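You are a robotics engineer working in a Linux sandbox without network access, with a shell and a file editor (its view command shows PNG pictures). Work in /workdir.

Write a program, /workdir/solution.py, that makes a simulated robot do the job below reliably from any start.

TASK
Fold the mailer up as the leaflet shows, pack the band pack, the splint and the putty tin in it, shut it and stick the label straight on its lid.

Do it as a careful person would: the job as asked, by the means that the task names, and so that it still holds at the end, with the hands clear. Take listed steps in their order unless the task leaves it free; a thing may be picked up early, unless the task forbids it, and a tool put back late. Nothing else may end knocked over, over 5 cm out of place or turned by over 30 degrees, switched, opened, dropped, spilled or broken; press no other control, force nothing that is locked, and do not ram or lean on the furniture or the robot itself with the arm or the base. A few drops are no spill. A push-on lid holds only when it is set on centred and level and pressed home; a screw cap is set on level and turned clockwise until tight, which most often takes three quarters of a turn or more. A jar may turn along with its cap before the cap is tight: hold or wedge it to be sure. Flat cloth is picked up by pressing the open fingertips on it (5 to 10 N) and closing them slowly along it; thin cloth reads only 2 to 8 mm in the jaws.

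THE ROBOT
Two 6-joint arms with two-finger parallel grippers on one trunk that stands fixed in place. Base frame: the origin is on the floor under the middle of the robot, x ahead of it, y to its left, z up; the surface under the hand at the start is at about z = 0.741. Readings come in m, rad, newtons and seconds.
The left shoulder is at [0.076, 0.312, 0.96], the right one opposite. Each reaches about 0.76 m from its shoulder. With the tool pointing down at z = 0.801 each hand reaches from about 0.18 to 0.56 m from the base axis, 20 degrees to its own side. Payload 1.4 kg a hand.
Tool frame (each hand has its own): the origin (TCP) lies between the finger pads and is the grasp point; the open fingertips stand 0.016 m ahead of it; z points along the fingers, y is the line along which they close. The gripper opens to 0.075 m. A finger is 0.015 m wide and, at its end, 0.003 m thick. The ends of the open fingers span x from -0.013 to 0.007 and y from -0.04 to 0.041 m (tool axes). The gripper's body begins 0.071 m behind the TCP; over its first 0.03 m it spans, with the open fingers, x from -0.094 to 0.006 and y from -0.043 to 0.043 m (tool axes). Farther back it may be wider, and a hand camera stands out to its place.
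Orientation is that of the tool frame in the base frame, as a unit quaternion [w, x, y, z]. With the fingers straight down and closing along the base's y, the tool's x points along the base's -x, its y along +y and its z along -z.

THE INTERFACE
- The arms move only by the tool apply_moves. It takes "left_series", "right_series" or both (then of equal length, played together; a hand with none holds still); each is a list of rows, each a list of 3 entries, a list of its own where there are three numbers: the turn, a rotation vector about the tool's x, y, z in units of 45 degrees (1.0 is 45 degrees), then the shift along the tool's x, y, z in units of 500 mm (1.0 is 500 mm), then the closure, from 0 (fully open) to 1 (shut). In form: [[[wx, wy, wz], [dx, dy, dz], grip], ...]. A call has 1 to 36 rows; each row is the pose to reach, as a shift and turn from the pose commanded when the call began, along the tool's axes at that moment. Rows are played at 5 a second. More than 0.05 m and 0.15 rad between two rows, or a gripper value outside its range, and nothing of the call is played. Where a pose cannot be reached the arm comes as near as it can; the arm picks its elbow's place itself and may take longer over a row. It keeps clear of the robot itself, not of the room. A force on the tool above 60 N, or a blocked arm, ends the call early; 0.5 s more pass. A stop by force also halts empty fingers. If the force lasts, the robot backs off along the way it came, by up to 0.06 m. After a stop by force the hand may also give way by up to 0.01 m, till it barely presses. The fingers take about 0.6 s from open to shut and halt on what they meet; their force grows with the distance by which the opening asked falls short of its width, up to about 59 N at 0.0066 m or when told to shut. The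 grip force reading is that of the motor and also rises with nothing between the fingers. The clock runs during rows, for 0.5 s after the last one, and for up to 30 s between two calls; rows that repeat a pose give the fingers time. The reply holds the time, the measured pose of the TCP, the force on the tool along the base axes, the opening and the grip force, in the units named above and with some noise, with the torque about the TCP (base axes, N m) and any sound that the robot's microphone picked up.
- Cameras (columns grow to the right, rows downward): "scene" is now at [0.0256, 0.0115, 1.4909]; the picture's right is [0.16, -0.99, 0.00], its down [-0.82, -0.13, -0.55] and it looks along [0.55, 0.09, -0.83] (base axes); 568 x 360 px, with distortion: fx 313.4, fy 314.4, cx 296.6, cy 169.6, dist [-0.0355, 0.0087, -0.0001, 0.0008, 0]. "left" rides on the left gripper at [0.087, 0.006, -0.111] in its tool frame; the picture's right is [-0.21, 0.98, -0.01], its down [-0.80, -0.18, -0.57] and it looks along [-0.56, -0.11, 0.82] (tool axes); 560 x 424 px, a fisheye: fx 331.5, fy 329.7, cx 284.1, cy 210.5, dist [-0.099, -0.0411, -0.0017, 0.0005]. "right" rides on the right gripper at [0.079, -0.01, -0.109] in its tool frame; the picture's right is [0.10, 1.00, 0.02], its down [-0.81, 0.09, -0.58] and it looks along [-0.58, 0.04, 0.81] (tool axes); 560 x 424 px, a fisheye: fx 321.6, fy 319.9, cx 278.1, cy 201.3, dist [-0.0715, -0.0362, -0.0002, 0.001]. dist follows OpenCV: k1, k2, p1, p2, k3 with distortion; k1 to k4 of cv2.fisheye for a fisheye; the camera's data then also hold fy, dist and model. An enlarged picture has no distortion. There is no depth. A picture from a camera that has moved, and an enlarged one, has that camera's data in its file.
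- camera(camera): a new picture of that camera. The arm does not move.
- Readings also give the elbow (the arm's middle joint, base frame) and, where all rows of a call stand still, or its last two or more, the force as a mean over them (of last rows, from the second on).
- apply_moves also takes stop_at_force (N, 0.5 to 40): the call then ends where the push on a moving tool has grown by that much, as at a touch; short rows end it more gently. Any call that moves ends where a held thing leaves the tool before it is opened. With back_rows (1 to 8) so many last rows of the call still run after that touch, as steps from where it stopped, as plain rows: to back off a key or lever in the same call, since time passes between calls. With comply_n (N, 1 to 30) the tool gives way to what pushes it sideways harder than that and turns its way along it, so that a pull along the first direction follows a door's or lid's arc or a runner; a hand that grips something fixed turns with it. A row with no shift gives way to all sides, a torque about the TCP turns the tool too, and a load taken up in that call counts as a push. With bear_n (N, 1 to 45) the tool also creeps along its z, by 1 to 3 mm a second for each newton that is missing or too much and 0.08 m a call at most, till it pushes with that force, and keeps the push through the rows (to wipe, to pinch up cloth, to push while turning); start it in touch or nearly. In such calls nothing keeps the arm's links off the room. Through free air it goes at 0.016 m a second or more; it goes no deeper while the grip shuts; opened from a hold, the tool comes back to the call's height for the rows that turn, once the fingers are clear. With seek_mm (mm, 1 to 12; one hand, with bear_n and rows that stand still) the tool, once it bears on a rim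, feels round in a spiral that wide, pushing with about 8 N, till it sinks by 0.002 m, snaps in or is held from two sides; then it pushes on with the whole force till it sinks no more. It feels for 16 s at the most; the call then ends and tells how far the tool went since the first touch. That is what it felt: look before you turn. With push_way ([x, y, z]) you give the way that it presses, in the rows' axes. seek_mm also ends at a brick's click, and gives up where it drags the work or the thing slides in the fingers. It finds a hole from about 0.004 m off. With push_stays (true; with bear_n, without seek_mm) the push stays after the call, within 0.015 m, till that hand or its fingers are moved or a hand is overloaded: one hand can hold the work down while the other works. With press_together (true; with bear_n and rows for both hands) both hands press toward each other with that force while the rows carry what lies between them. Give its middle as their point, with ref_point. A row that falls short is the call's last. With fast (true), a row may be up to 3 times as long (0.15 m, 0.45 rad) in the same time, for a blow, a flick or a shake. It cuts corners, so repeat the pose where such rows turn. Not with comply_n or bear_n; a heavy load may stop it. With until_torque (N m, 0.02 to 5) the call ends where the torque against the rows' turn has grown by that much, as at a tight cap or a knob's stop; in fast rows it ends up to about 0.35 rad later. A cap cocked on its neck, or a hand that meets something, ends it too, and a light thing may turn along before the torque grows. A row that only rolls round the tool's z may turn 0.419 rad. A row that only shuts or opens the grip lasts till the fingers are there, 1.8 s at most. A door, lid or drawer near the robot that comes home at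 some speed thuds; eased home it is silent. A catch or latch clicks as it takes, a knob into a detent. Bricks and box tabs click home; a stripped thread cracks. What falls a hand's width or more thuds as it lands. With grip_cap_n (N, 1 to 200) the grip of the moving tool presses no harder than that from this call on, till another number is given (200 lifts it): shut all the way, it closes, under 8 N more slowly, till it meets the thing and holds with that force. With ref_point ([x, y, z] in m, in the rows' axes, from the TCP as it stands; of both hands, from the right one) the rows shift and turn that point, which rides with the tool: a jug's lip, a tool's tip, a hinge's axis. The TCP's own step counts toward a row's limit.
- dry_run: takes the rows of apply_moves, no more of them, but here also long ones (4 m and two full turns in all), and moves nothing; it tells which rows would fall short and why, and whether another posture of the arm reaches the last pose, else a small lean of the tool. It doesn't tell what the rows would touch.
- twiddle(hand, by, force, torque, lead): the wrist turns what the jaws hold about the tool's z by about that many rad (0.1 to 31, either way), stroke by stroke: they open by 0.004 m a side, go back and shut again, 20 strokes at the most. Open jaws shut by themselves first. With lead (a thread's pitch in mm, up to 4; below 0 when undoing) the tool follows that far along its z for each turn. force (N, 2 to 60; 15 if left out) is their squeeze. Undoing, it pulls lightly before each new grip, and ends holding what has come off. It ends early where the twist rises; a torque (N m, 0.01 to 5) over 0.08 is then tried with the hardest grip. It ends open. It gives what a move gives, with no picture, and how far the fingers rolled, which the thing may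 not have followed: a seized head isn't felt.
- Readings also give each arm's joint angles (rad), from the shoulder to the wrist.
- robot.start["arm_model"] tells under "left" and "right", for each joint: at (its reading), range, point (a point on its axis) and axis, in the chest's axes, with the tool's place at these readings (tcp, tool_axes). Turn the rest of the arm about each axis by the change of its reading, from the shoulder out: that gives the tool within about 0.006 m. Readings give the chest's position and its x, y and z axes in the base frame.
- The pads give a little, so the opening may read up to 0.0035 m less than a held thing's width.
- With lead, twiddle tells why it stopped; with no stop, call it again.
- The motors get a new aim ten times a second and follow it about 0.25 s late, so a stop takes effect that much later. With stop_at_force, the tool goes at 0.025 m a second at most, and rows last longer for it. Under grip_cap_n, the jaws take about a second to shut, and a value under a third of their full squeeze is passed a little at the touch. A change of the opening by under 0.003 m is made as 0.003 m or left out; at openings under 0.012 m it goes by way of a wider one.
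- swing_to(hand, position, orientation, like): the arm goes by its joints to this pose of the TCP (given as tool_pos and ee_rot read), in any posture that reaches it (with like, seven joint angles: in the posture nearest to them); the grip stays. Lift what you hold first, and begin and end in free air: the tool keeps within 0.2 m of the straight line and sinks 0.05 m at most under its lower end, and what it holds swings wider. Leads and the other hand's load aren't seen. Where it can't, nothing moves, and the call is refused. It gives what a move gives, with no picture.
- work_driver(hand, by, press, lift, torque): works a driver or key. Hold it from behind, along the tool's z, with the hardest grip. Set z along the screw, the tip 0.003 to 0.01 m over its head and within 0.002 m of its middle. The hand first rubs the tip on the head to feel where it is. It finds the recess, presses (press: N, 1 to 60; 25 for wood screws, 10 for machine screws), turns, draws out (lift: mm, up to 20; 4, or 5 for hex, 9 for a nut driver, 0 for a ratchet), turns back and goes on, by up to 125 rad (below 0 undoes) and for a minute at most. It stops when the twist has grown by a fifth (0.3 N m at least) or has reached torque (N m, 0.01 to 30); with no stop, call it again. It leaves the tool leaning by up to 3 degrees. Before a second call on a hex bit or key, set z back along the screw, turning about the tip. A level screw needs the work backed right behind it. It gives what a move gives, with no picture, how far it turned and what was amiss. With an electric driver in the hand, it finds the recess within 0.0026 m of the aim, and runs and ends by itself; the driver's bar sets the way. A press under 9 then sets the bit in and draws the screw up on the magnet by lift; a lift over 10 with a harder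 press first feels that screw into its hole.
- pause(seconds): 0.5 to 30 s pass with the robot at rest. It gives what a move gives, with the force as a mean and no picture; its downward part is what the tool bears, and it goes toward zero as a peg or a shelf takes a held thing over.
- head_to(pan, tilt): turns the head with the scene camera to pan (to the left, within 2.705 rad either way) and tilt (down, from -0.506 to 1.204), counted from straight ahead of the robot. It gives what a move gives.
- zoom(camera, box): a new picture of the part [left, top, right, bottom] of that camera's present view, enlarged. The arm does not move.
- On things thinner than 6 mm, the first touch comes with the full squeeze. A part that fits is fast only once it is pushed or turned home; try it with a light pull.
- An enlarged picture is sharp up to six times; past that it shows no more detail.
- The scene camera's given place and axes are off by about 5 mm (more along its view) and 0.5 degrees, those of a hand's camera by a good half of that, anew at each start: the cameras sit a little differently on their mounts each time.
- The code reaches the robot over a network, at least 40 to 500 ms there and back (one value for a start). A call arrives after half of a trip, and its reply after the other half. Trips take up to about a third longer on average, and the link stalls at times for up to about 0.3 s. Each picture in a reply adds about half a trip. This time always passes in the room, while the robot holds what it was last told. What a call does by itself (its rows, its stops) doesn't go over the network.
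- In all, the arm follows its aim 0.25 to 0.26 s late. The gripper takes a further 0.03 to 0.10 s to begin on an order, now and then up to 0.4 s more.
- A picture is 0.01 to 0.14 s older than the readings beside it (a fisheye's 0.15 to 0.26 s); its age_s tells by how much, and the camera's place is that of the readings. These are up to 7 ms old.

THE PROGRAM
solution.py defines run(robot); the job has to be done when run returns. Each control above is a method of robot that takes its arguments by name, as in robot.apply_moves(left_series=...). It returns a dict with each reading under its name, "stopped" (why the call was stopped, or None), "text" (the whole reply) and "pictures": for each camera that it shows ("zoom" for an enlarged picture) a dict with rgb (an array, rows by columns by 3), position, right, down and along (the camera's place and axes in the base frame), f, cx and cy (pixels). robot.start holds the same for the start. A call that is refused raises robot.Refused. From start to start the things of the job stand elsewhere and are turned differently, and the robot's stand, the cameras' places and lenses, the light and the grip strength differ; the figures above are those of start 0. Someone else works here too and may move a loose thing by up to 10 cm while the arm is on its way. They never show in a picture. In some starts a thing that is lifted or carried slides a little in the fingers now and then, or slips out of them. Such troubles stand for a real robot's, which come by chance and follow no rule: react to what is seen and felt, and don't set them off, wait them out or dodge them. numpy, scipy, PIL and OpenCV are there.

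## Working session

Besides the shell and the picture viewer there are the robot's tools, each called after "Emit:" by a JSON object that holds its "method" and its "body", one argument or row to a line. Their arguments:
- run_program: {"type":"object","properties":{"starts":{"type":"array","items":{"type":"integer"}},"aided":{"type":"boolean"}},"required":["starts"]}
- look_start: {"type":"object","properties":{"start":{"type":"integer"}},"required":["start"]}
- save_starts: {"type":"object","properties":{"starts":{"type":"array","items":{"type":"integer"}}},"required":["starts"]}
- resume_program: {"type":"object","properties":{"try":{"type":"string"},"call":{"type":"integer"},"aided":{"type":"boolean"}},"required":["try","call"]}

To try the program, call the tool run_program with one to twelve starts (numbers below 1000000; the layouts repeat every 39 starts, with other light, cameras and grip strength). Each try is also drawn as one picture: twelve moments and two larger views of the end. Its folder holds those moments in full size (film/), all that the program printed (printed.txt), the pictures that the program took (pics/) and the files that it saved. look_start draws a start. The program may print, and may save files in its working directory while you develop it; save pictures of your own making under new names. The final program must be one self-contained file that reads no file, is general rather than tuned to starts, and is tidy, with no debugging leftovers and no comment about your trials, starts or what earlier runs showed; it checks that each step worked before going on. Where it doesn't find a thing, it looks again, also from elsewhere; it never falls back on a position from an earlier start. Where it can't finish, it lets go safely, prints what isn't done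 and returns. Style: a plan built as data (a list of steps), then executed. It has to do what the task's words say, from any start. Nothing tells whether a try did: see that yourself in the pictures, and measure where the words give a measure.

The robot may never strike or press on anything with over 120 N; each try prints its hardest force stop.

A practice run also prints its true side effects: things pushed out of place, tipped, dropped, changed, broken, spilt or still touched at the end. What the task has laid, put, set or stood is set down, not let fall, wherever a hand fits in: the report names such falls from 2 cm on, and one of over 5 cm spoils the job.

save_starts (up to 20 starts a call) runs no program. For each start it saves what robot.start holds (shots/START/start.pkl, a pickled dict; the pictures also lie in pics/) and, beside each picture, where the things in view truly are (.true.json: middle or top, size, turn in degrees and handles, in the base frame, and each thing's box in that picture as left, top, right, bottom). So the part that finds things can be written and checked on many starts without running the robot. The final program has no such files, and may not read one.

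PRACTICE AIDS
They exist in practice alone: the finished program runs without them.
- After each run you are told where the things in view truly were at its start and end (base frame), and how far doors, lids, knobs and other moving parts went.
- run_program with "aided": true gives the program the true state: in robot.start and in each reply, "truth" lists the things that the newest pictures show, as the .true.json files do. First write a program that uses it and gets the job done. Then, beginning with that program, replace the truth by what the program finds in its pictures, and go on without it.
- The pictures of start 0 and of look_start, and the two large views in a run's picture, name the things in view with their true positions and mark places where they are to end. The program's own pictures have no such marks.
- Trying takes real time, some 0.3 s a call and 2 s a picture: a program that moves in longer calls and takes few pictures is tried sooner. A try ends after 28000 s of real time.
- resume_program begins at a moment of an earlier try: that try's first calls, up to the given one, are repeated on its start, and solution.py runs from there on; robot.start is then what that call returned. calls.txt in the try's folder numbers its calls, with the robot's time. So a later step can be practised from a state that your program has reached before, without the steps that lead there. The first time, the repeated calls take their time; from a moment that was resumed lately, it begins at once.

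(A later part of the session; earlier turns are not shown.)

Emit:
{"method": "resume_program", "body": {
  "try": "050_start12",
  "call": 138,
  "aided": true
}}

```text
start 12: the program ran to its end; ended at 607 s after 71 calls; force stops 0; side effects: none; picture: runs/087_start12/film.png
truly, at the start (base frame, m): mailer middle [0.45, 0.119, 0.736], turned -84.0 degrees; band pack middle [0.473, -0.23, 0.743], turned -16.0 degrees; mailer inside top [0.454, 0.119, 0.737], turned -84.0 degrees; splint middle [0.573, 0.466, 0.744], turned 74.0 degrees; putty tin middle [0.482, 0.424, 0.743], turned 27.0 degrees; label middle [0.66, -0.149, 0.809], turned -109.0 degrees; mailer right front ear middle [0.372, -0.017, 0.736], turned to -0.0 degrees (shut 90.0, open 0.0); mailer right wall top middle [0.468, -0.05, 0.736], turned to 0.0 degrees (shut 90.0, open 0.0); mailer right inner wall middle [0.472, -0.084, 0.736], turned to 0.0 degrees (shut 90.0, open 0.0); mailer right outer wall middle [0.464, -0.015, 0.736], turned to 0.0 degrees (shut 90.0, open 0.0); mailer front wall middle [0.358, 0.109, 0.736], turned to 0.0 degrees (shut 90.0, open 0.0); mailer right back ear middle [0.555, 0.002, 0.736], turned to 0.0 degrees (shut 90.0, open 0.0); mailer back wall middle [0.543, 0.129, 0.736], turned to -0.0 degrees (shut 90.0, open 0.0); mailer left front ear middle [0.346, 0.236, 0.736], turned to -0.0 degrees (shut 90.0, open 0.0); mailer left inner wall middle [0.429, 0.322, 0.736], turned to 0.0 degrees (shut 90.0, open 0.0); mailer right lid wing middle [0.647, 0.024, 0.736], turned to 0.0 degrees (shut 90.0, open 0.0)
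truly, at the end (base frame, m): mailer middle [0.388, 0.043, 0.736], turned -92.0 degrees; band pack middle [0.473, -0.23, 0.743], turned -16.0 degrees; mailer inside top [0.392, 0.043, 0.737], turned -92.0 degrees; splint middle [0.573, 0.466, 0.744], turned 74.0 degrees; putty tin middle [0.482, 0.424, 0.743], turned 27.0 degrees; label middle [0.66, -0.149, 0.809], turned -109.0 degrees; mailer left wall top middle [0.393, 0.185, 0.789], turned to 39.3 degrees (shut 90.0, open 0.0); mailer left inner wall middle [0.392, 0.155, 0.8], turned to 73.2 degrees (shut 90.0, open 0.0); mailer left lid wing middle [0.459, 0.154, 0.86], turned to 20.6 degrees (shut 90.0, open 0.0); mailer left front ear middle [0.353, 0.148, 0.769], turned to 82.3 degrees (shut 90.0, open 0.0); mailer left outer wall middle [0.392, 0.166, 0.761], turned to 52.0 degrees (shut 90.0, open 0.0); mailer right inner wall middle [0.382, -0.115, 0.812], turned to 43.2 degrees (shut 90.0, open 0.0); mailer left back ear middle [0.429, 0.145, 0.769], turned to 81.9 degrees (shut 90.0, open 0.0); mailer right wall top middle [0.382, -0.111, 0.779], turned to 2.4 degrees (shut 90.0, open 0.0); mailer right lid wing middle [0.459, -0.075, 0.859], turned to 0.2 degrees (shut 90.0, open 0.0)
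truly, parts that move: mailer right front ear turns from 90 (shut) to 0 (open) degrees: -0 at the start, -19.6 to 145.9 on the way, 84.9 at the end; mailer right wall top turns from 90 (shut) to 0 (open) degrees: 0 at the start, 0 to 14.3 on the way, 2.4 at the end; mailer right inner wall turns from 90 (shut) to 0 (open) degrees: 0 at the start, 0 to 76.3 on the way, 43.2 at the end; mailer right outer wall turns from 90 (shut) to 0 (open) degrees: 0 at the start, 0 to 76.8 on the way, 40.7 at the end; mailer front wall turns from 90 (shut) to 0 (open) degrees: 0 at the start, 0 to 143.4 on the way, 83.2 at the end; mailer right back ear turns from 90 (shut) to 0 (open) degrees: 0 at the start, -21.5 to 140.1 on the way, 81.5 at the end; mailer back wall turns from 90 (shut) to 0 (open) degrees: -0 at the start, -0 to 145.3 on the way, 83.1 at the end; mailer left front ear turns from 90 (shut) to 0 (open) degrees: -0 at the start, -19.6 to 149 on the way, 82.3 at the end
```

```bash
cd /workdir && sh ls.sh 3 0.7 6 | cut -c1-170
```

```text
[422s] held z[-2 -0 -9]: r tip[31 -7 -2] F[1 1 24] o0   B=80 F=80
[431s]   10/10 lag[-1 5 0]: l tip[-170 -1 60] F[-7 -1 4] o75   B=80 F=80 Li=40 Lt=14
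LOOK prised [448s]  B~80 F~80 Li=20 Lw=21
[456s] held z[-2 3 -8]: r tip[33 -8 0] F[-1 1 17] o0   B=80 F=80
[465s]   8/8 lag[0 1 -1]: l tip[-46 -1 104] F[-2 -3 3] o40   B=80 F=80 Li=54 Lo=90 Lt=16 Lw=21
LOOK raised [483s]  B~80 F~80 Li=29 Lo=50 Lt=5 Lw=21
[490s] held z[-0 3 -8]: l tip[-31 -8 2] F[0 -1 24] o0   B=80 F=80 Li=29 Lo=50 Lt=5
[501s]   10/10 lag[7 7 0]: r tip[165 -3 59] F[5 -1 3] o75   B=80 F=80 Lo=50 Ri=45 Rt=14
LOOK prised [517s]  B~80 F~80 Li=29 Lo=50 Lt=5 Lw=21 Ri=36
[524s] held z[2 3 -8]: l tip[-31 -4 3] F[-0 2 18] o0   B=80 F=80 Li=29 Lo=50 Lt=5
[533s]   8/8 lag[-2 2 2]: r tip[47 -2 101] F[1 1 1] o39   B=79 F=80 Lo=50 Ri=76 Ro=77 Rt=12
LOOK raised [552s]  B~80 F~80 Li=29 Lo=50 Lt=5 Lw=21 Ri=43
[560s] held z[-2 3 -8]: r tip[33 -7 -1] F[-1 0 18] o0   B=78.9 F=80.0 Ri=43.3 Ro=41.6
   >> [570s] stopped in row 29 (left hand): the held thing left the tool; the commanded pose is now the measured one 
[576s]   10/10 lag[-7 -4 -21]: l tip[-95 37 38] F[-0 -15 25] o21   B=79.8 F=79.8 Li=125.0 Lo=90.3 Lt=32.3 Lw=20.6
[578s]   1/1 lag[-3 -2 -15]: l tip[-99 35 33] F[1 -12 27] o17   B=80.6 F=80.6 Li=123.5 Lo=90.3 Lt=41.5 Lw=20.6
[579s]   1/1 lag[0 -6 -12]: l tip[-101 39 29] F[1 -6 19] o13   B=81.4 F=81.3 Li=122.6 Lo=90.4 Lt=51.7 Ro=40.8
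[581s]   1/1 lag[4 -2 -1]: l tip[-107 35 18] F[1 -2 19] o17   B=82.0 F=82.0 Li=122.1 Lo=90.5 Lt=56.3 Ro=40.8
[582s]   1/1 lag[4 -2 -0]: l tip[-105 35 18] F[3 -1 17] o13   B=82.3 F=82.3 Li=119.7 Lo=90.4 Lt=59.8 Ro=40.8
[584s]   1/1 lag[3 1 2]: l tip[-106 32 15] F[4 -2 22] o15   B=82.6 F=82.6 Li=113.7 Lo=90.0 Lt=63.0 Ro=40.8
[585s]   1/1 lag[6 1 2]: l tip[-107 32 15] F[3 -2 22] o12   B=82.9 F=82.8 Li=113.5 Lo=90.2 Lt=66.4 Ro=40.8
[587s]   1/1 lag[4 3 7]: l tip[-107 30 11] F[3 -0 26] o15   B=83.1 F=83.1 Li=109.4 Lo=89.9 Lt=69.3 Ro=40.8
[589s]   1/1 lag[7 4 7]: l tip[-107 29 11] F[2 -2 29] o13   B=83.2 F=83.2 Li=109.6 Lo=90.1 Lt=69.1 Ro=40.8
[590s]   1/1 lag[5 4 8]: l tip[-107 29 10] F[5 -3 32] o15   B=83.2 F=83.2 Li=109.1 Lo=89.8 Lt=69.6 Ro=40.8
[591s]   1/1 lag[7 4 7]: l tip[-108 29 10] F[1 -4 33] o13   B=83.2 F=83.2 Li=109.4 Lo=90.0 Lt=69.3 Ro=40.8
[597s]   3/3 lag[-1 -0 -1]: l tip[-112 24 102] F[1 -0 -2] o69   B=83.2 F=83.2 Li=73.2 Lo=52.1 Lt=39.3 Lw=20.6
LOOK locked [606s]  B~80.0 F~80.0 Li=73.2 Lo=52.0 Lt=39.3 Lw=20.6 Ri=43.2
Trouble the left hand has no room at stop 0 of its stroke ['run', 'lock_side', '_held', 'hold', 'plan_stroke']
```

View /workdir/tmp/m.jpg

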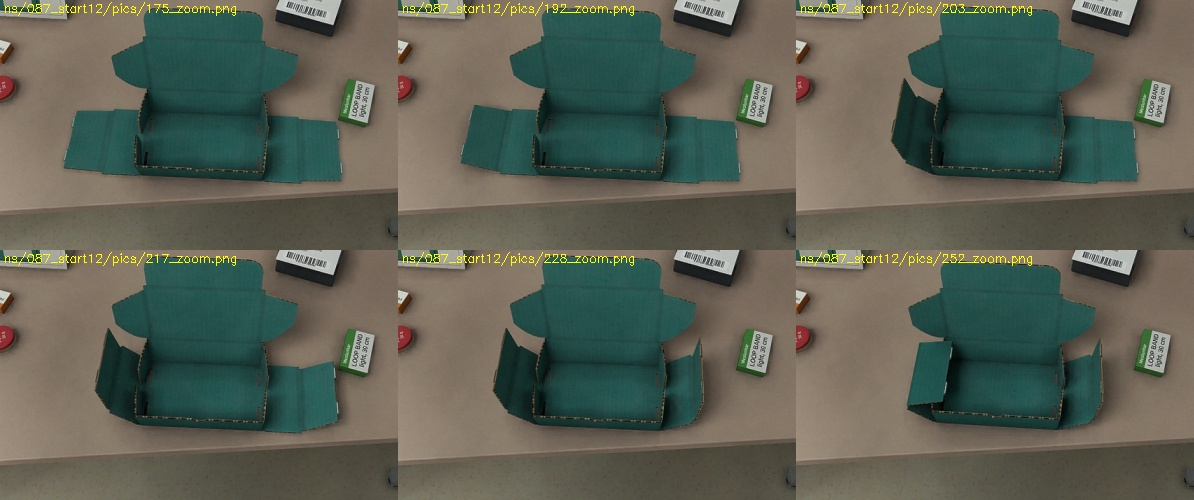

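```bash
cd /workdir && python3 - <<'EOF'
p='src/fold.py';s=open(p).read()
s=s.replace("axes((0.03 * SIDE[hand], 0.71, -0.7), -EY)","axes((0.09 * SIDE[hand], 0.71, -0.7), (0.05 * SIDE[hand], -1, -1))")
s=s.replace("[(86, 30, 30, 34, 3.5, 2), (95, 33, 22, 20, 4, 2), (95, 33, 17, 15, 5, 6)]","[(80, 30, 32, 40, 3.5, 2), (88, 33, 24, 36, 5, 2), (92, 33, 19, 34, 6, 6)]")
s=s.replace("[(95, 33, 19, 18, 1, 0),","[(95, 33, 19, 26, 1, 0),")
s=s.replace("[(95, 33, 17, wide, 5, press) for press in (14, 20, 26, 33, 40) for wide in (16, 12)]","[(95, 33, 17, wide, push, press) for wide, push in ((24, 8), (15, 10))\n                                        for press in (12, 18, 23, 28, 34, 40)]")
open(p,'w').write(s)
EOF
cat > exp/e39.py <<'EOF'
@guarded
def run(robot):
    b=stored_bench(robot,'B~80 F~80 Lbe=82 Lfe=82 Lw=21 Rbe~82 Rfe~85 Li=29 Lo=50 Lt=5 Ri=43 Ro=41 Rt=3');A=b.angles
    DIG[0]=1
    for h in HANDS:
        lock_side(b,0,h);look(b,'locked')
EOF
export M="dict(centre=[.384,.044,.736],yaw=-91)"; sh f.sh e39 | cut -c1-150; grep -n zoom runs/087_start12/calls.txt | tail -3
```

```text
   plan z+7+1-6 x+1-9-1; z+6+4-5 x+3-8-2; z+3+6-6 x+3-7-5; z+1+6-7 x+1-7-6; z-1+6-6 x+0-6-6; z-1+6-6 x+0-6-6; z-1+6-6 x+0-6-6;
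   plan z-7+2-6 x-2-9-2; z-7+2-6 x-2-9-2; z-4+5-7 x-2-8-4; z-1+5-7 x-1-8-5; z+1+6-6 x+0-6-6; z+1+6-6 x+0-6-6; z+1+6-6 x+0-6-6;
 cpu 2.68867826461792
176:176 517.4 s zoom
186:186 552.3 s zoom
209:209 606.6 s zoom
```

Emit:
{"method": "resume_program", "body": {
  "try": "087_start12",
  "call": 186,
  "aided": true
}}

```text
start 12: the program ran to its end; ended at 609 s after 26 calls; force stops 0; side effects: none; picture: runs/088_start12/film.png
truly, at the start (base frame, m): mailer middle [0.45, 0.119, 0.736], turned -84.0 degrees; band pack middle [0.473, -0.23, 0.743], turned -16.0 degrees; mailer inside top [0.454, 0.119, 0.737], turned -84.0 degrees; splint middle [0.573, 0.466, 0.744], turned 74.0 degrees; putty tin middle [0.482, 0.424, 0.743], turned 27.0 degrees; label middle [0.66, -0.149, 0.809], turned -109.0 degrees; mailer right front ear middle [0.372, -0.017, 0.736], turned to -0.0 degrees (shut 90.0, open 0.0); mailer right wall top middle [0.468, -0.05, 0.736], turned to 0.0 degrees (shut 90.0, open 0.0); mailer right inner wall middle [0.472, -0.084, 0.736], turned to 0.0 degrees (shut 90.0, open 0.0); mailer right outer wall middle [0.464, -0.015, 0.736], turned to 0.0 degrees (shut 90.0, open 0.0); mailer front wall middle [0.358, 0.109, 0.736], turned to 0.0 degrees (shut 90.0, open 0.0); mailer right back ear middle [0.555, 0.002, 0.736], turned to 0.0 degrees (shut 90.0, open 0.0); mailer back wall middle [0.543, 0.129, 0.736], turned to -0.0 degrees (shut 90.0, open 0.0); mailer left front ear middle [0.346, 0.236, 0.736], turned to -0.0 degrees (shut 90.0, open 0.0); mailer left inner wall middle [0.429, 0.322, 0.736], turned to 0.0 degrees (shut 90.0, open 0.0); mailer right lid wing middle [0.647, 0.024, 0.736], turned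 to 0.0 degrees (shut 90.0, open 0.0)
truly, at the end (base frame, m): mailer middle [0.386, 0.043, 0.736], turned -91.0 degrees; band pack middle [0.473, -0.23, 0.743], turned -16.0 degrees; mailer inside top [0.39, 0.043, 0.737], turned -91.0 degrees; splint middle [0.573, 0.466, 0.744], turned 74.0 degrees; putty tin middle [0.482, 0.424, 0.743], turned 27.0 degrees; label middle [0.66, -0.149, 0.809], turned -109.0 degrees; mailer left wall top middle [0.389, 0.185, 0.789], turned to 38.4 degrees (shut 90.0, open 0.0); mailer left inner wall middle [0.388, 0.156, 0.802], turned to 70.6 degrees (shut 90.0, open 0.0); mailer left lid wing middle [0.456, 0.156, 0.86], turned to 20.6 degrees (shut 90.0, open 0.0); mailer left front ear middle [0.35, 0.148, 0.769], turned to 82.3 degrees (shut 90.0, open 0.0); mailer left outer wall middle [0.388, 0.166, 0.761], turned to 52.5 degrees (shut 90.0, open 0.0); mailer right inner wall middle [0.382, -0.115, 0.812], turned to 43.2 degrees (shut 90.0, open 0.0); mailer left back ear middle [0.426, 0.146, 0.769], turned to 81.9 degrees (shut 90.0, open 0.0); mailer right wall top middle [0.382, -0.11, 0.779], turned to 2.4 degrees (shut 90.0, open 0.0); mailer right lid wing middle [0.458, -0.074, 0.859], turned to 0.2 degrees (shut 90.0, open 0.0)
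truly, parts that move: mailer right front ear turns from 90 (shut) to 0 (open) degrees: -0 at the start, -0 to 86.4 on the way, 85 at the end; mailer right wall top turns from 90 (shut) to 0 (open) degrees: 0 at the start, 0 to 14.3 on the way, 2.4 at the end; mailer right inner wall turns from 90 (shut) to 0 (open) degrees: 0 at the start, 0 to 76.3 on the way, 43.2 at the end; mailer right outer wall turns from 90 (shut) to 0 (open) degrees: 0 at the start, 0 to 76.8 on the way, 40.7 at the end; mailer front wall turns from 90 (shut) to 0 (open) degrees: 0 at the start, 0 to 83.1 on the way, 83.1 at the end; mailer right back ear turns from 90 (shut) to 0 (open) degrees: 0 at the start, 0 to 86.2 on the way, 81.6 at the end; mailer back wall turns from 90 (shut) to 0 (open) degrees: -0 at the start, -0 to 83.1 on the way, 83.1 at the end; mailer left front ear turns from 90 (shut) to 0 (open) degrees: -0 at the start, -0 to 107.7 on the way, 82.3 at the end
```

```bash
cd /workdir && sh ls.sh 2 1 2 | cut -c1-170
```

```text
[563s] held z[-2 3 -8]: r tip[34 -4 -2] F[0 0 18] o0   B=78.9 F=80.0 Ri=43.3 Ro=41.6
[576s]   10/10 lag[-12 -6 -13]: l tip[-96 38 34] F[4 -3 9] o33   B=80.0 F=80.3 Li=123.5 Lo=90.2 Lt=31.7 Ro=40.8
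[577s]   1/1 lag[-7 -6 -7]: l tip[-99 38 25] F[7 0 5] o25   B=80.7 F=80.8 Li=123.2 Lo=90.3 Lt=40.8 Ro=40.8
[578s]   1/1 lag[-4 -3 -0]: l tip[-103 35 18] F[7 -0 9] o25   B=81.2 F=81.2 Li=122.3 Lo=90.2 Lt=46.1 Ro=40.8
[580s]   1/1 lag[-3 -2 1]: l tip[-104 34 17] F[7 2 13] o24   B=81.6 F=81.6 Li=121.3 Lo=90.2 Lt=48.2 Ro=40.8
[581s]   1/1 lag[-2 -1 2]: l tip[-105 34 16] F[9 -0 20] o24   B=81.8 F=81.8 Li=120.0 Lo=90.1 Lt=50.1 Ro=40.8
[582s]   1/1 lag[0 1 6]: l tip[-107 32 13] F[10 1 23] o24   B=81.9 F=81.9 Li=118.3 Lo=90.0 Lt=52.1 Ro=40.8
[584s]   1/1 lag[1 1 6]: l tip[-107 31 12] F[9 -0 25] o24   B=82.0 F=82.0 Li=115.9 Lo=89.9 Lt=54.6 Ro=40.8
[586s]   1/1 lag[4 -3 -1]: l tip[-106 36 19] F[6 2 3] o15   B=82.4 F=82.4 Li=120.4 Lo=90.4 Lt=59.1 Ro=40.8
[588s]   1/1 lag[6 -0 1]: l tip[-108 33 16] F[7 2 10] o15   B=82.5 F=82.5 Li=119.7 Lo=90.4 Lt=59.9 Ro=40.8
[589s]   1/1 lag[6 0 2]: l tip[-109 33 16] F[8 2 15] o15   B=82.6 F=82.5 Li=118.8 Lo=90.4 Lt=60.9 Ro=40.8
[590s]   1/1 lag[7 0 2]: l tip[-109 32 15] F[5 2 20] o15   B=82.7 F=82.7 Li=116.1 Lo=90.2 Lt=63.6 Ro=40.8
[591s]   1/1 lag[9 2 6]: l tip[-111 30 11] F[10 1 22] o15   B=82.8 F=82.8 Li=114.3 Lo=90.1 Lt=65.6 Ro=40.8
[592s]   1/1 lag[9 3 7]: l tip[-111 30 11] F[9 3 25] o15   B=83.0 F=83.0 Li=111.8 Lo=90.0 Lt=68.2 Ro=40.8
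[598s]   3/3 lag[-2 -2 -4]: l tip[-111 24 108] F[1 0 -2] o69   B=83.1 F=83.1 Li=70.6 Lo=52.5 Lt=38.4 Lw=20.6 Ro=40.7
LOOK locked [608s]  B~80.0 F~80.0 Li=70.6 Lo=52.5 Lt=38.4 Lw=20.6 Ri=43.2
Trouble the left hand has no room at stop 0 of its stroke ['run', 'lock_side', '_held', 'hold', 'plan_stroke']
```

View /workdir/tmp/m.jpg

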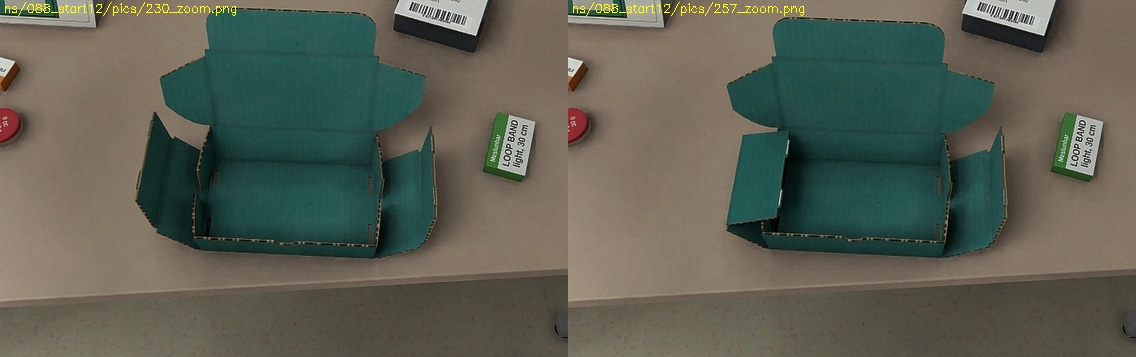

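```bash
cd /workdir && grep -l ear_pressing exp/*.py | tail -2 | xargs cat | head -30; python3 - <<'EOF'
p='src/fold.py';s=open(p).read()
s=s.replace("axes((0.09 * SIDE[hand], 0.71, -0.7), (0.05 * SIDE[hand], -1, -1))","axes((0.04 * SIDE[hand], 0.71, -0.7), (0.03 * SIDE[hand], -1, -1))")
a=s.index('def lock_side')
s=s[:a]+'''def roll_side(bench, attempt, hand, presses=()):
    """Rolls the inner wall into the box and presses on its ridge with these forces, till its tabs click."""
    way_in = side_seating(hand, [(86, 30, 30, 34, 3.5, 2), (95, 33, 22, 20, 4, 2), (95, 33, 17, 15, 5, 6)])
    way_out = side_seating(hand, [(95, 33, 19, 18, 1, 0), (82, 30, 30, 44, 0, 0), (78, 24, 100, 70, 0, 0)])
    if not presses:
        way_in, way_out = way_in[:1], way_out[1:]
    stroke = bench.plan(hand, side_rolling(hand, 24, bench.angles) + way_in + way_out)
    bench.hold([(-SIDE[hand] * x, y) for x in (25, 45, 10) for y in (0, 25)], stroke, press=18)
    bench.play(bench.begin(stroke)[:-len(way_out)])
    bench.rig.heard = ""
    with contextlib.suppress(Trouble):
        for stop in side_seating(hand, [(95, 33, 17, wide, 6, press) for press in presses for wide in (11, 14.5)]):
            if "click" not in bench.rig.heard:
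                bench.play(Stroke(hand, [stop], bench.mailer @ stop.poses))
    bench.play(stroke[-len(way_out):])
    bench.angles.update(side_angles(hand, *((90, 180) if "click" in bench.rig.heard else (52, 105))))


def stand_walls(bench, attempt):
    for wall in ("front", "back"):
        if bench.angles[wall] < 85:
            stroke = bench.plan("right", ear_pressing(f"right {wall} ear", bench.angles))
            bench.play(bench.begin(stroke)[:-2])
            bench.rig.wait(3)
            bench.play(stroke[-2:])
            bench.angles[wall] = 86


def lock_side(bench, attempt, hand):
    if min(bench.angles["front"], bench.angles["back"]) < 84.5 and attempt % 2 == 0:
        stand_walls(bench, attempt)
    else:
        roll_side(bench, attempt, hand, (12, 18, 23, 28, 10, 22, 32, 40))
'''
open(p,'w').write(s)
EOF
cat > exp/e39.py <<'EOF'
@guarded
def run(robot):
    b=stored_bench(robot,'B~80 F~80 Lbe=82 Lfe=82 Lw=21 Rbe~82 Rfe~85 Li=29 Lo=50 Lt=5 Ri=43 Ro=41 Rt=3');A=b.angles
    DIG[0]=1
    roll_side(b,0,'left');look(b,'rolled')
    lock_side(b,0,'left');look(b,'stood')
    for h in HANDS:
        lock_side(b,1,h);look(b,'locked',**{h+'_'+k:90 for k in ('outer','top','inner')})
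EOF
export M="dict(centre=[.384,.044,.736],yaw=-91)"; sh f.sh e39 | cut -c1-150
```

```text
@guarded
def run(robot):
    b=stored_bench(robot,'B~83 F~83 Lbe=82 Lfe=82 Li=61 Lo=52 Lt=53 Lw=21 Rbe~82 Rfe~80');A=b.angles
    hand='left';s=SIDE[hand];o=OTHER[hand]
    def ears():
        VERB[0]=3
        for w in ('back','front'):
            b.play(b.begin(b.plan(o,ear_pressing(f'{o} {w} ear',A),alone=False)));A[w]=85
    ears();VERB[0]=1
    stroke = b.plan(hand, *(side_rolling(hand, y, A) for y in (-25,-10, 5)))
    b.hold([(-s * x, 0) for x in (25, 45)], stroke, press=16)
    b.play(b.begin(stroke));b.angles.update(side_angles(hand,90,180))
    b.rig.grip(hand, 1, grip_cap_n=15);b.rig.wait(2)
    if 'click' not in b.rig.heard:
        b.rig.grip(hand, closure_for(14));b.let_go(o);ears()
        b.rig.grip(hand, 1, grip_cap_n=15);b.rig.wait(2)
    peek(b,hand,(-100,-40,40),100)
    b.rig.grip(hand, closure_for(b.arms[hand].opening/MM+14), grip_cap_n=200);b.rig.wait()
    b.rig.move({hand: [pose(None, 0.07 * EZ) @ b.arms[hand].aim]})
    look(b,hand)
   plan z+7+1-6 x+1-9-1; z+6+4-5 x+3-8-2; z+3+6-6 x+3-7-5; z+1+6-7 x+1-7-6; z+0+6-6 x+0-6-6; z+0+6-6 x+0-6-6;
   plan z+0+0-9 x+9+0+0; z+0+0-9 x+9+0+0; z+0+0-9 x+9+0+0;
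   plan z+0+5-7 x+9+0+0; z+0+5-7 x+9+0+0; z+0+5-7 x+9+0+0;
   plan z+5+6-4 x+4-7-4; z+5+7-4 x+5-6-4; z+3+7-5 x+3-6-6; z+1+7-6 x+1-6-7; z+0+6-6 x+0-6-6; z+0+6-6 x+0-6-6; z+0+6-6 x+0-6-6;
   plan z-7+2-6 x-2-9-2; z-6+4-5 x-3-8-2; z-3+6-6 x-3-7-5; z-1+6-7 x-1-7-6; z+0+6-6 x+0-6-6; z+0+6-6 x+0-6-6; z+0+6-6 x+0-6-6;
 cpu 4.659217596054077
```

Emit:
{"method": "resume_program", "body": {
  "try": "087_start12",
  "call": 186,
  "aided": true
}}

```text
start 12: the program ran to its end; ended at 706 s after 56 calls; force stops 0; side effects: none; picture: runs/089_start12/film.png
truly, at the start (base frame, m): mailer middle [0.45, 0.119, 0.736], turned -84.0 degrees; band pack middle [0.473, -0.23, 0.743], turned -16.0 degrees; mailer inside top [0.454, 0.119, 0.737], turned -84.0 degrees; splint middle [0.573, 0.466, 0.744], turned 74.0 degrees; putty tin middle [0.482, 0.424, 0.743], turned 27.0 degrees; label middle [0.66, -0.149, 0.809], turned -109.0 degrees; mailer right front ear middle [0.372, -0.017, 0.736], turned to -0.0 degrees (shut 90.0, open 0.0); mailer right wall top middle [0.468, -0.05, 0.736], turned to 0.0 degrees (shut 90.0, open 0.0); mailer right inner wall middle [0.472, -0.084, 0.736], turned to 0.0 degrees (shut 90.0, open 0.0); mailer right outer wall middle [0.464, -0.015, 0.736], turned to 0.0 degrees (shut 90.0, open 0.0); mailer front wall middle [0.358, 0.109, 0.736], turned to 0.0 degrees (shut 90.0, open 0.0); mailer right back ear middle [0.555, 0.002, 0.736], turned to 0.0 degrees (shut 90.0, open 0.0); mailer back wall middle [0.543, 0.129, 0.736], turned to -0.0 degrees (shut 90.0, open 0.0); mailer left front ear middle [0.346, 0.236, 0.736], turned to -0.0 degrees (shut 90.0, open 0.0); mailer left inner wall middle [0.429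, 0.322, 0.736], turned to 0.0 degrees (shut 90.0, open 0.0); mailer right lid wing middle [0.647, 0.024, 0.736], turned to 0.0 degrees (shut 90.0, open 0.0)
truly, at the end (base frame, m): mailer middle [0.393, 0.043, 0.736], turned -93.0 degrees; band pack middle [0.473, -0.23, 0.743], turned -16.0 degrees; mailer inside top [0.397, 0.043, 0.737], turned -93.0 degrees; splint middle [0.573, 0.466, 0.744], turned 74.0 degrees; putty tin middle [0.482, 0.424, 0.743], turned 27.0 degrees; label middle [0.66, -0.149, 0.809], turned -109.0 degrees; mailer left lid wing middle [0.455, 0.155, 0.86], turned to 16.6 degrees (shut 90.0, open 0.0); mailer left wall top middle [0.398, 0.143, 0.799], turned to 80.9 degrees (shut 90.0, open 0.0); mailer left front ear middle [0.363, 0.144, 0.766], turned to 89.5 degrees (shut 90.0, open 0.0); mailer left outer wall middle [0.398, 0.146, 0.767], turned to 89.6 degrees (shut 90.0, open 0.0); mailer left inner wall middle [0.397, 0.139, 0.769], turned to 98.4 degrees (shut 90.0, open 0.0); mailer left back ear middle [0.432, 0.141, 0.766], turned to 89.5 degrees (shut 90.0, open 0.0); mailer right lid wing middle [0.451, -0.075, 0.86], turned to 0.2 degrees (shut 90.0, open 0.0)
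truly, parts that move: mailer right front ear turns from 90 (shut) to 0 (open) degrees: -0 at the start, -0 to 90.1 on the way, 89.5 at the end; mailer right wall top turns from 90 (shut) to 0 (open) degrees: 0 at the start, 0 to 81.7 on the way, 79 at the end; mailer right inner wall turns from 90 (shut) to 0 (open) degrees: 0 at the start, 0 to 129.5 on the way, 100.3 at the end; mailer right outer wall turns from 90 (shut) to 0 (open) degrees: 0 at the start, 0 to 90.5 on the way, 89.7 at the end; mailer front wall turns from 90 (shut) to 0 (open) degrees: 0 at the start, 0 to 92.2 on the way, 89.2 at the end; mailer right back ear turns from 90 (shut) to 0 (open) degrees: 0 at the start, 0 to 90.1 on the way, 89.6 at the end; mailer back wall turns from 90 (shut) to 0 (open) degrees: -0 at the start, -0 to 89.2 on the way, 89.2 at the end; mailer left front ear turns from 90 (shut) to 0 (open) degrees: -0 at the start, -0 to 90 on the way, 89.5 at the end
```

```bash
cd /workdir && sh ls.sh 2 1 2 | cut -c1-170
```

```text
[562s] held z[-2 3 -8]: r tip[33 -5 -1] F[-2 1 16] o0   B=78.9 F=80.0 Ri=43.3 Ro=41.7
   MOVED [573s] [4 -3 0] -2.0 ['run', 'roll_side', 'play', 'move', 'play']
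[573s]   8/8 lag[-9 -8 -13]: l tip[-94 38 44] F[3 -3 10] o33   B=78.9 F=79.3 Li=123.0 Lo=90.0 Lt=23.1 Lw=20.6
LOOK rolled [586s]  B~80.0 F~80.0 Li=67.1 Lo=51.8 Lt=8.9 Lw=20.6 Ri=43.2
[593s]   3/3 lag[-1 -1 1]: r tip[104 -34 58] F[2 -2 10] o0   B=79.1 F=92.2 Ri=43.2 Ro=39.1
[603s]   3/3 lag[-2 1 1]: r tip[106 33 60] F[-4 2 8] o0   B=87.6 F=85.6 Ri=43.1 Ro=30.1
LOOK stood [614s]  B~86.0 F~86.0 Li=67.0 Lo=49.1 Lt=8.9 Lw=16.5 Ri=43.1
[623s] held z[-2 3 -8]: r tip[33 -4 0] F[-0 -1 18] o0   B=85.7 F=85.6 Ri=43.1 Ro=32.1
   >> [634s] stopped in row 34 (left hand): the held thing left the tool; the commanded pose is now the measured one 
[639s]   10/10 lag[0 0 -2]: l tip[-103 33 19] F[5 -0 4] o15   B=84.4 F=84.4 Li=122.5 Lo=90.4 Lt=52.0 Ro=32.5
[640s]   1/1 lag[5 1 -1]: l tip[-105 32 18] F[4 -2 12] o12   B=84.4 F=84.4 Li=121.0 Lo=90.4 Lt=57.1 Ro=32.5
[642s]   1/1 lag[2 1 -1]: l tip[-104 32 19] F[5 0 12] o15   B=84.4 F=84.4 Li=118.1 Lo=90.2 Lt=57.4 Ro=32.5
   >> [643s]  heard: click, click
[643s]   1/1 lag[6 2 2]: l tip[-106 30 15] F[3 -1 19] o11   B=84.4 F=84.4 Li=98.8 Lo=89.6 Lt=81.0 Ro=32.5
[648s]   3/3 lag[0 -0 -1]: l tip[-113 24 102] F[1 0 1] o70   B=87.4 F=87.5 Li=98.3 Lo=89.6 Lt=80.9 Lw=16.5
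LOOK locked [658s]  B~86.0 F~86.0 Li=98.3 Lo=89.6 Lt=80.9 Lw=16.5 Ri=43.1
[667s] held z[6 2 -7]: l tip[-28 -4 5] F[-1 -2 18] o0   B=87.6 F=87.7 Li=98.3 Lo=89.6 Lt=80.9
[680s]   10/10 lag[3 4 -12]: r tip[100 29 29] F[1 -11 18] o16   B~87.7 F=87.9 Li=98.3 Lo=89.6 Ri=129.5 Ro=90.5 Rt=39.4
   >> [682s] stopped in row 3 (right hand): the held thing left the tool; the commanded pose is now the measured one 
   >> [683s] stopped (right hand): the held thing left the tool; the commanded pose is now the measured one 
[688s]   1/1 lag[-2 1 2]: r tip[102 32 16] F[-5 -1 7] o11   B=88.1 F=88.2 Li=98.3 Lo=89.6 Ri=120.9 Ro=90.4 Rt=57.7
[689s]   1/1 lag[0 1 2]: r tip[102 32 15] F[-5 -1 8] o14   B=88.1 F=88.2 Li=98.3 Lo=89.6 Ri=119.0 Ro=90.3 Rt=58.2
   >> [691s]  heard: click, click
[691s]   1/1 lag[-3 3 6]: r tip[103 30 11] F[-4 -1 17] o11   B=88.9 F=89.0 Li=98.4 Lo=89.6 Ri=98.6 Ro=89.7 Rt=81.7
[696s]   3/3 lag[2 0 0]: r tip[111 23 101] F[-1 0 -1] o70   B=89.1 F=89.2 Li=98.4 Lo=89.6 Ri=100.3 Ro=89.7 Rt=79.0
LOOK locked [706s]  B~86.0 F~86.0 Li=98.4 Lo=89.6 Lt=80.9 Lw=16.6
```

View /workdir/tmp/m.jpg

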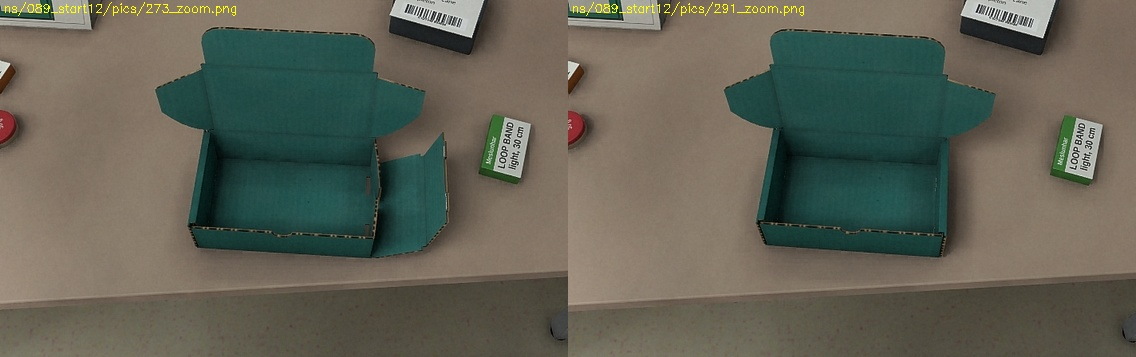

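```bash
cd /workdir && cp src/fold.py old/fold_v10.py && cat > tmp/q.py <<'EOF'
exec(''.join(open(f'/workdir/src/{n}.py').read() for n in 'core blank motion work slide fold'.split()))
np.set_printoptions(precision=2,suppress=True)
TRAY={'front':89,'back':89,**{f'{h} {n}':90 for h in HANDS for n in ('front ear','back ear','outer','top','inner')}}
for mx,my in ((.39,.04),(.42,0),(.42,.06)):
  M=level(mx,my,.7345,-90*DEG)
  for hand in HANDS:
    s=SIDE[hand];out=[]
    for skew in (0,20,35,50,60,70,80,90,105):
      best=0
      for x in (30,60):
        if skew>40 and x<50: continue
        for top in range(150,60,-10):
          way=270-s*skew
          stops=[astride('tuck',s*x,268,{'tuck':a},[a],[way],without=('tuck',)) for a in np.linspace(0,top,9)]
          rooms=[Room(hand,.7345,apply(M,raised_points({**TRAY,**st.angles},st.without)),whole_arm(OTHER[hand],PARKED[OTHER[hand]],1.)) for st in stops]
          try: plan_stroke(M,stops,rooms);best=max(best,top);break
          except Trouble as e: last=str(e)
      out.append((skew,best,last.split('has ')[1][3:16]))
    print(mx,my,hand,out)
EOF
python3 tmp/q.py
```

```text
0.39 0.04 left [(0, 0, 'reach at stop'), (20, 0, 'reach at stop'), (35, 0, 'reach at stop'), (50, 0, 'reach at stop'), (60, 0, 'reach at stop'), (70, 0, 'reach at stop'), (80, 0, 'reach at stop'), (90, 0, 'reach at stop'), (105, 0, 'room at stop ')]
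0.39 0.04 right [(0, 0, 'reach at stop'), (20, 0, 'reach at stop'), (35, 0, 'reach at stop'), (50, 0, 'reach at stop'), (60, 0, 'reach at stop'), (70, 0, 'reach at stop'), (80, 0, 'reach at stop'), (90, 0, 'reach at stop'), (105, 0, 'room at stop ')]
0.42 0 left [(0, 0, 'reach at stop'), (20, 0, 'reach at stop'), (35, 0, 'reach at stop'), (50, 0, 'reach at stop'), (60, 0, 'reach at stop'), (70, 0, 'reach at stop'), (80, 0, 'reach at stop'), (90, 0, 'reach at stop'), (105, 0, 'room at stop ')]
0.42 0 right [(0, 0, 'reach at stop'), (20, 0, 'reach at stop'), (35, 0, 'reach at stop'), (50, 0, 'reach at stop'), (60, 0, 'reach at stop'), (70, 0, 'reach at stop'), (80, 0, 'reach at stop'), (90, 0, 'reach at stop'), (105, 0, 'room at stop ')]
0.42 0.06 left [(0, 0, 'reach at stop'), (20, 0, 'reach at stop'), (35, 0, 'reach at stop'), (50, 0, 'reach at stop'), (60, 0, 'reach at stop'), (70, 0, 'reach at stop'), (80, 0, 'reach at stop'), (90, 0, 'reach at stop'), (105, 0, 'room at stop ')]
0.42 0.06 right [(0, 0, 'reach at stop'), (20, 0, 'reach at stop'), (35, 0, 'reach at stop'), (50, 0, 'reach at stop'), (60, 0, 'reach at stop'), (70, 0, 'reach at stop'), (80, 0, 'reach at stop'), (90, 0, 'reach at stop'), (105, 0, 'reach at stop')]
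```

```bash
cd /workdir && sed -i "s/268,{'tuck':a}/268,{**TRAY,'tuck':a}/; s/last.split('has ')\[1\]\[3:16\]/last.split('has ')[1][3:6]+last.split()[-4]/" tmp/q.py && python3 tmp/q.py
```

```text
0.39 0.04 left [(0, 80, 'rea8'), (20, 80, 'rea8'), (35, 80, 'rea8'), (50, 80, 'rea8'), (60, 80, 'rea8'), (70, 80, 'rea8'), (80, 80, 'rea8'), (90, 0, 'rea0'), (105, 0, 'rea0')]
0.39 0.04 right [(0, 0, 'rea0'), (20, 80, 'rea8'), (35, 80, 'rea8'), (50, 80, 'rea8'), (60, 80, 'rea8'), (70, 80, 'rea8'), (80, 80, 'rea8'), (90, 80, 'rea8'), (105, 0, 'rea0')]
0.42 0 left [(0, 0, 'rea0'), (20, 80, 'rea8'), (35, 80, 'rea8'), (50, 80, 'rea8'), (60, 80, 'rea8'), (70, 80, 'rea8'), (80, 80, 'rea8'), (90, 100, 'rea8'), (105, 0, 'rea0')]
0.42 0 right [(0, 0, 'rea0'), (20, 80, 'rea8'), (35, 80, 'rea8'), (50, 80, 'rea8'), (60, 80, 'rea8'), (70, 80, 'rea8'), (80, 80, 'rea8'), (90, 100, 'rea8'), (105, 0, 'rea0')]
0.42 0.06 left [(0, 0, 'rea0'), (20, 80, 'rea8'), (35, 80, 'rea8'), (50, 80, 'rea8'), (60, 80, 'rea8'), (70, 80, 'rea8'), (80, 80, 'rea8'), (90, 0, 'rea0'), (105, 0, 'rea0')]
0.42 0.06 right [(0, 0, 'rea0'), (20, 0, 'rea0'), (35, 80, 'rea8'), (50, 80, 'rea8'), (60, 80, 'rea8'), (70, 80, 'rea8'), (80, 90, 'rea8'), (90, 110, 'rea8'), (105, 0, 'rea0')]
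```

```bash
cd /workdir && cat > src/shut.py <<'EOF'


# ---------------------------------------------------------------- shutting the lid

def wing_turning(hand, angles, over):
    """Stops that swing a wing of the standing lid far inward with shut fingers."""
    wing = f"{hand} wing"
    now = angles[wing]

    def stop(angle, off=0):
        then = {**angles, wing: angle}
        return behind(wing, SIDE[hand] * 133, 172, then, near(2, (-SIDE[hand], 0.2, -0.9), 60), off, speed=0.05,
                      force=crease_push(wing, then, 43, 110) * np.clip((angle - now) / 50, 0, 1))

    way = [stop(now, 16)] + [stop(angle) for angle in np.linspace(now, over, 7)]
    return way + eased([stop(75, 20)] + [stop(angle) for angle in np.linspace(75, over, 5)[:-1]])
EOF
sed -i 's#src/fold.py#src/fold.py src/shut.py#' b.sh
cat >> exp/dev.py <<'EOF'
TRAY='B=89 F=89 Lbe=89.5 Lfe=89.5 Rbe=89.5 Rfe=89.5 Li=98.4 Lo=89.6 Lt=81 Ri=100 Ro=89.7 Rt=79 '
EOF
cat > exp/e40.py <<'EOF'
@guarded
def run(robot):
    b=stored_bench(robot,TRAY+'Lw=17');A=b.angles
    VERB[0]=2
    for h in HANDS:
        stroke=b.plan(h,wing_turning(h,A,160))
        b.hold([(-SIDE[h]*x,-25) for x in (30,55)],stroke,press=16)
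        bend_over(b,b.begin(stroke),6);look(b,h)
EOF
export M="dict(centre=[.393,.043,.736],yaw=-93)"; sh f.sh e40 | cut -c1-250; sed -i 's/ \[LR\]\[bf\]e=(8|9)\[0-9.\]\*\/\/g/ [LR][bf]e=(8|9)[0-9.]*\/\/g; s\/ ([BF][=~]8[89]|[LR]o=(89|90)|[LR]i=(9[789]|100)|[LR]t=(79|8[01]))[0-9.]*\/\/g/' ls.sh; cat ls.sh
```

```text
   plan z+7+0-5 x+5-2+7; z+7+2-5 x+6-1+7; z+7+2-5 x+6-1+7; z+7+2-5 x+6-1+7; z+7+2-5 x+6-1+7; z+7+2-5 x+6-1+7; z+7+2-5 x+6-1+7;
   plan z-6-2-6 x-1-8+3; z-6-2-6 x-1-8+3; z-6+0-6 x-2-9+2; z-6+4-5 x-6-7+2; z-6+4-5 x-6-5+4; z-7+2-5 x-5-5+5; z-7+2-5 x-5-5+5;
 cpu 4.60942816734314
N=${N:-70} W=270 sh l.sh ${1:-2} ${2:-1} ${3:-4} | grep -v -E "plan z|x[0-9]\.[0-9]:" | sed -E 's/ [LR][a-z]+~[0-9.]+//g; s/M\[.*t0 \|//; s/ [LR][bf]e=(8|9)[0-9.]*//g; s/ ([BF][=~]8[89]|[LR]o=(89|90)|[LR]i=(9[789]|100)|[LR]t=(79|8[01]))[0-9.]*//g'
```

Emit:
{"method": "resume_program", "body": {
  "try": "089_start12",
  "call": 242,
  "aided": true
}}

```text
start 12: the program ran to its end; ended at 797 s after 40 calls; force stops 0; side effects: none; picture: runs/090_start12/film.png
truly, at the start (base frame, m): mailer middle [0.45, 0.119, 0.736], turned -84.0 degrees; band pack middle [0.473, -0.23, 0.743], turned -16.0 degrees; mailer inside top [0.454, 0.119, 0.737], turned -84.0 degrees; splint middle [0.573, 0.466, 0.744], turned 74.0 degrees; putty tin middle [0.482, 0.424, 0.743], turned 27.0 degrees; label middle [0.66, -0.149, 0.809], turned -109.0 degrees; mailer right front ear middle [0.372, -0.017, 0.736], turned to -0.0 degrees (shut 90.0, open 0.0); mailer right wall top middle [0.468, -0.05, 0.736], turned to 0.0 degrees (shut 90.0, open 0.0); mailer right inner wall middle [0.472, -0.084, 0.736], turned to 0.0 degrees (shut 90.0, open 0.0); mailer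 right outer wall middle [0.464, -0.015, 0.736], turned to 0.0 degrees (shut 90.0, open 0.0); mailer front wall middle [0.358, 0.109, 0.736], turned to 0.0 degrees (shut 90.0, open 0.0); mailer right back ear middle [0.555, 0.002, 0.736], turned to 0.0 degrees (shut 90.0, open 0.0); mailer back wall middle [0.543, 0.129, 0.736], turned to -0.0 degrees (shut 90.0, open 0.0); mailer left front ear middle [0.346, 0.236, 0.736], turned to -0.0 degrees (shut 90.0, open 0.0); mailer left inner wall middle [0.429, 0.322, 0.736], turned to 0.0 degrees (shut 90.0, open 0.0); mailer right lid wing middle [0.647, 0.024, 0.736], turned to 0.0 degrees (shut 90.0, open 0.0)
truly, at the end (base frame, m): mailer middle [0.375, 0.04, 0.736], turned -103.0 degrees; band pack middle [0.473, -0.23, 0.743], turned -16.0 degrees; mailer inside top [0.379, 0.039, 0.737], turned -103.0 degrees; splint middle [0.573, 0.466, 0.744], turned 74.0 degrees; putty tin middle [0.482, 0.424, 0.743], turned 27.0 degrees; label middle [0.66, -0.149, 0.809], turned -109.0 degrees; mailer left wall top middle [0.398, 0.137, 0.799], turned to 80.8 degrees (shut 90.0, open 0.0); mailer left lid wing middle [0.432, 0.12, 0.859], turned to 92.3 degrees (shut 90.0, open 0.0); mailer left front ear middle [0.365, 0.145, 0.766], turned to 89.5 degrees (shut 90.0, open 0.0); mailer left outer wall middle [0.399, 0.141, 0.767], turned to 89.6 degrees (shut 90.0, open 0.0); mailer left inner wall middle [0.397, 0.134, 0.769], turned to 98.4 degrees (shut 90.0, open 0.0); mailer right lid wing middle [0.397, -0.08, 0.859], turned to 30.5 degrees (shut 90.0, open 0.0); mailer left back ear middle [0.431, 0.13, 0.765], turned to 89.6 degrees (shut 90.0, open 0.0); mailer right wall top middle [0.352, -0.058, 0.799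], turned to 78.9 degrees (shut 90.0, open 0.0)
truly, parts that move: mailer right front ear turns from 90 (shut) to 0 (open) degrees: -0 at the start, -0 to 90.1 on the way, 89.5 at the end; mailer right wall top turns from 90 (shut) to 0 (open) degrees: 0 at the start, 0 to 81.7 on the way, 78.9 at the end; mailer right inner wall turns from 90 (shut) to 0 (open) degrees: 0 at the start, 0 to 129.5 on the way, 100.3 at the end; mailer right outer wall turns from 90 (shut) to 0 (open) degrees: 0 at the start, 0 to 90.5 on the way, 89.7 at the end; mailer front wall turns from 90 (shut) to 0 (open) degrees: 0 at the start, 0 to 92.2 on the way, 89.4 at the end; mailer right back ear turns from 90 (shut) to 0 (open) degrees: 0 at the start, 0 to 90.1 on the way, 89.6 at the end; mailer back wall turns from 90 (shut) to 0 (open) degrees: -0 at the start, -0 to 91.2 on the way, 90.9 at the end; mailer left front ear turns from 90 (shut) to 0 (open) degrees: -0 at the start, -0 to 90 on the way, 89.5 at the end
```

```bash
cd /workdir && sh ls.sh 2 1 2 | cut -c1-170
```

```text
[717s] held z[-3 -0 -8]: r tip[38 -30 2] F[-1 1 14] o0  
[723s]   2/7 lag[3 0 2]: l tip[-131 42 111] F[-1 1 -3] o0   B=90 Lw=30
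[724s]   4/7 lag[3 1 -0]: l tip[-103 22 113] F[-3 1 0] o0   B=90 Lw=80
[726s]   6/7 lag[3 -4 -1]: l tip[-70 35 114] F[-1 -3 -0] o0   B~90 Lw=134 lid=-3
[727s]   7/7 lag[4 -8 -1]: l tip[-60 53 113] F[-1 -5 2] o0   Lw=161 lid=-4
  waited [0.0, 0.0]  Lw=157 lid=-4
[739s]   2/5 lag[3 1 -1]: l tip[-82 23 113] F[1 -1 -1] o0   Lw=113 lid~-4
[740s]   4/5 lag[4 1 -1]: l tip[-114 25 113] F[1 -0 2] o0   Lw=92 lid~-4
[742s]   5/5 lag[6 0 0]: l tip[-135 31 112] F[-0 -2 0] o0   Lw=92 lid~-4
LOOK left [753s]  Lw=92
[761s] held z[-2 3 -8]: l tip[-62 -29 5] F[1 -0 19] o0   Lw=92
[766s]   2/7 lag[1 -5 -5]: r tip[132 58 117] F[-0 3 -0] o0   B=91 Rw=9
   MOVED [768s] [-8 -4 0] -5.0 ['run', 'bend_over', 'play', 'move', 'play']
[768s]   4/7 lag[1 -22 -10]: r tip[104 47 122] F[1 6 2] o0   B=91 Rw=6 lid=3
[770s]   6/7 lag[-12 -31 -17]: r tip[79 62 130] F[7 2 4] o0   B=91 Rw=36 lid=3
[772s]   7/7 lag[-22 -35 -16]: r tip[78 80 129] F[4 2 1] o0   B=91 Rw=55 lid=4
  waited [0.0, 0.0]  B=91 Rw=55 lid=4
   MOVED [784s] [-9 -1 0] -5.0 ['run', 'bend_over', 'play', 'move', 'play']
[784s]   2/5 lag[-2 -22 -12]: r tip[80 47 125] F[1 1 -0] o0   B=91 Rw=33
[785s]   4/5 lag[1 -6 -9]: r tip[109 31 122] F[-1 0 -0] o0   B=91 Rw=30
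[786s]   5/5 lag[-0 -3 -6]: r tip[129 34 118] F[-0 -1 -0] o0   B=91 Rw=30
LOOK right [797s]  Lw=92 Rw=30
```

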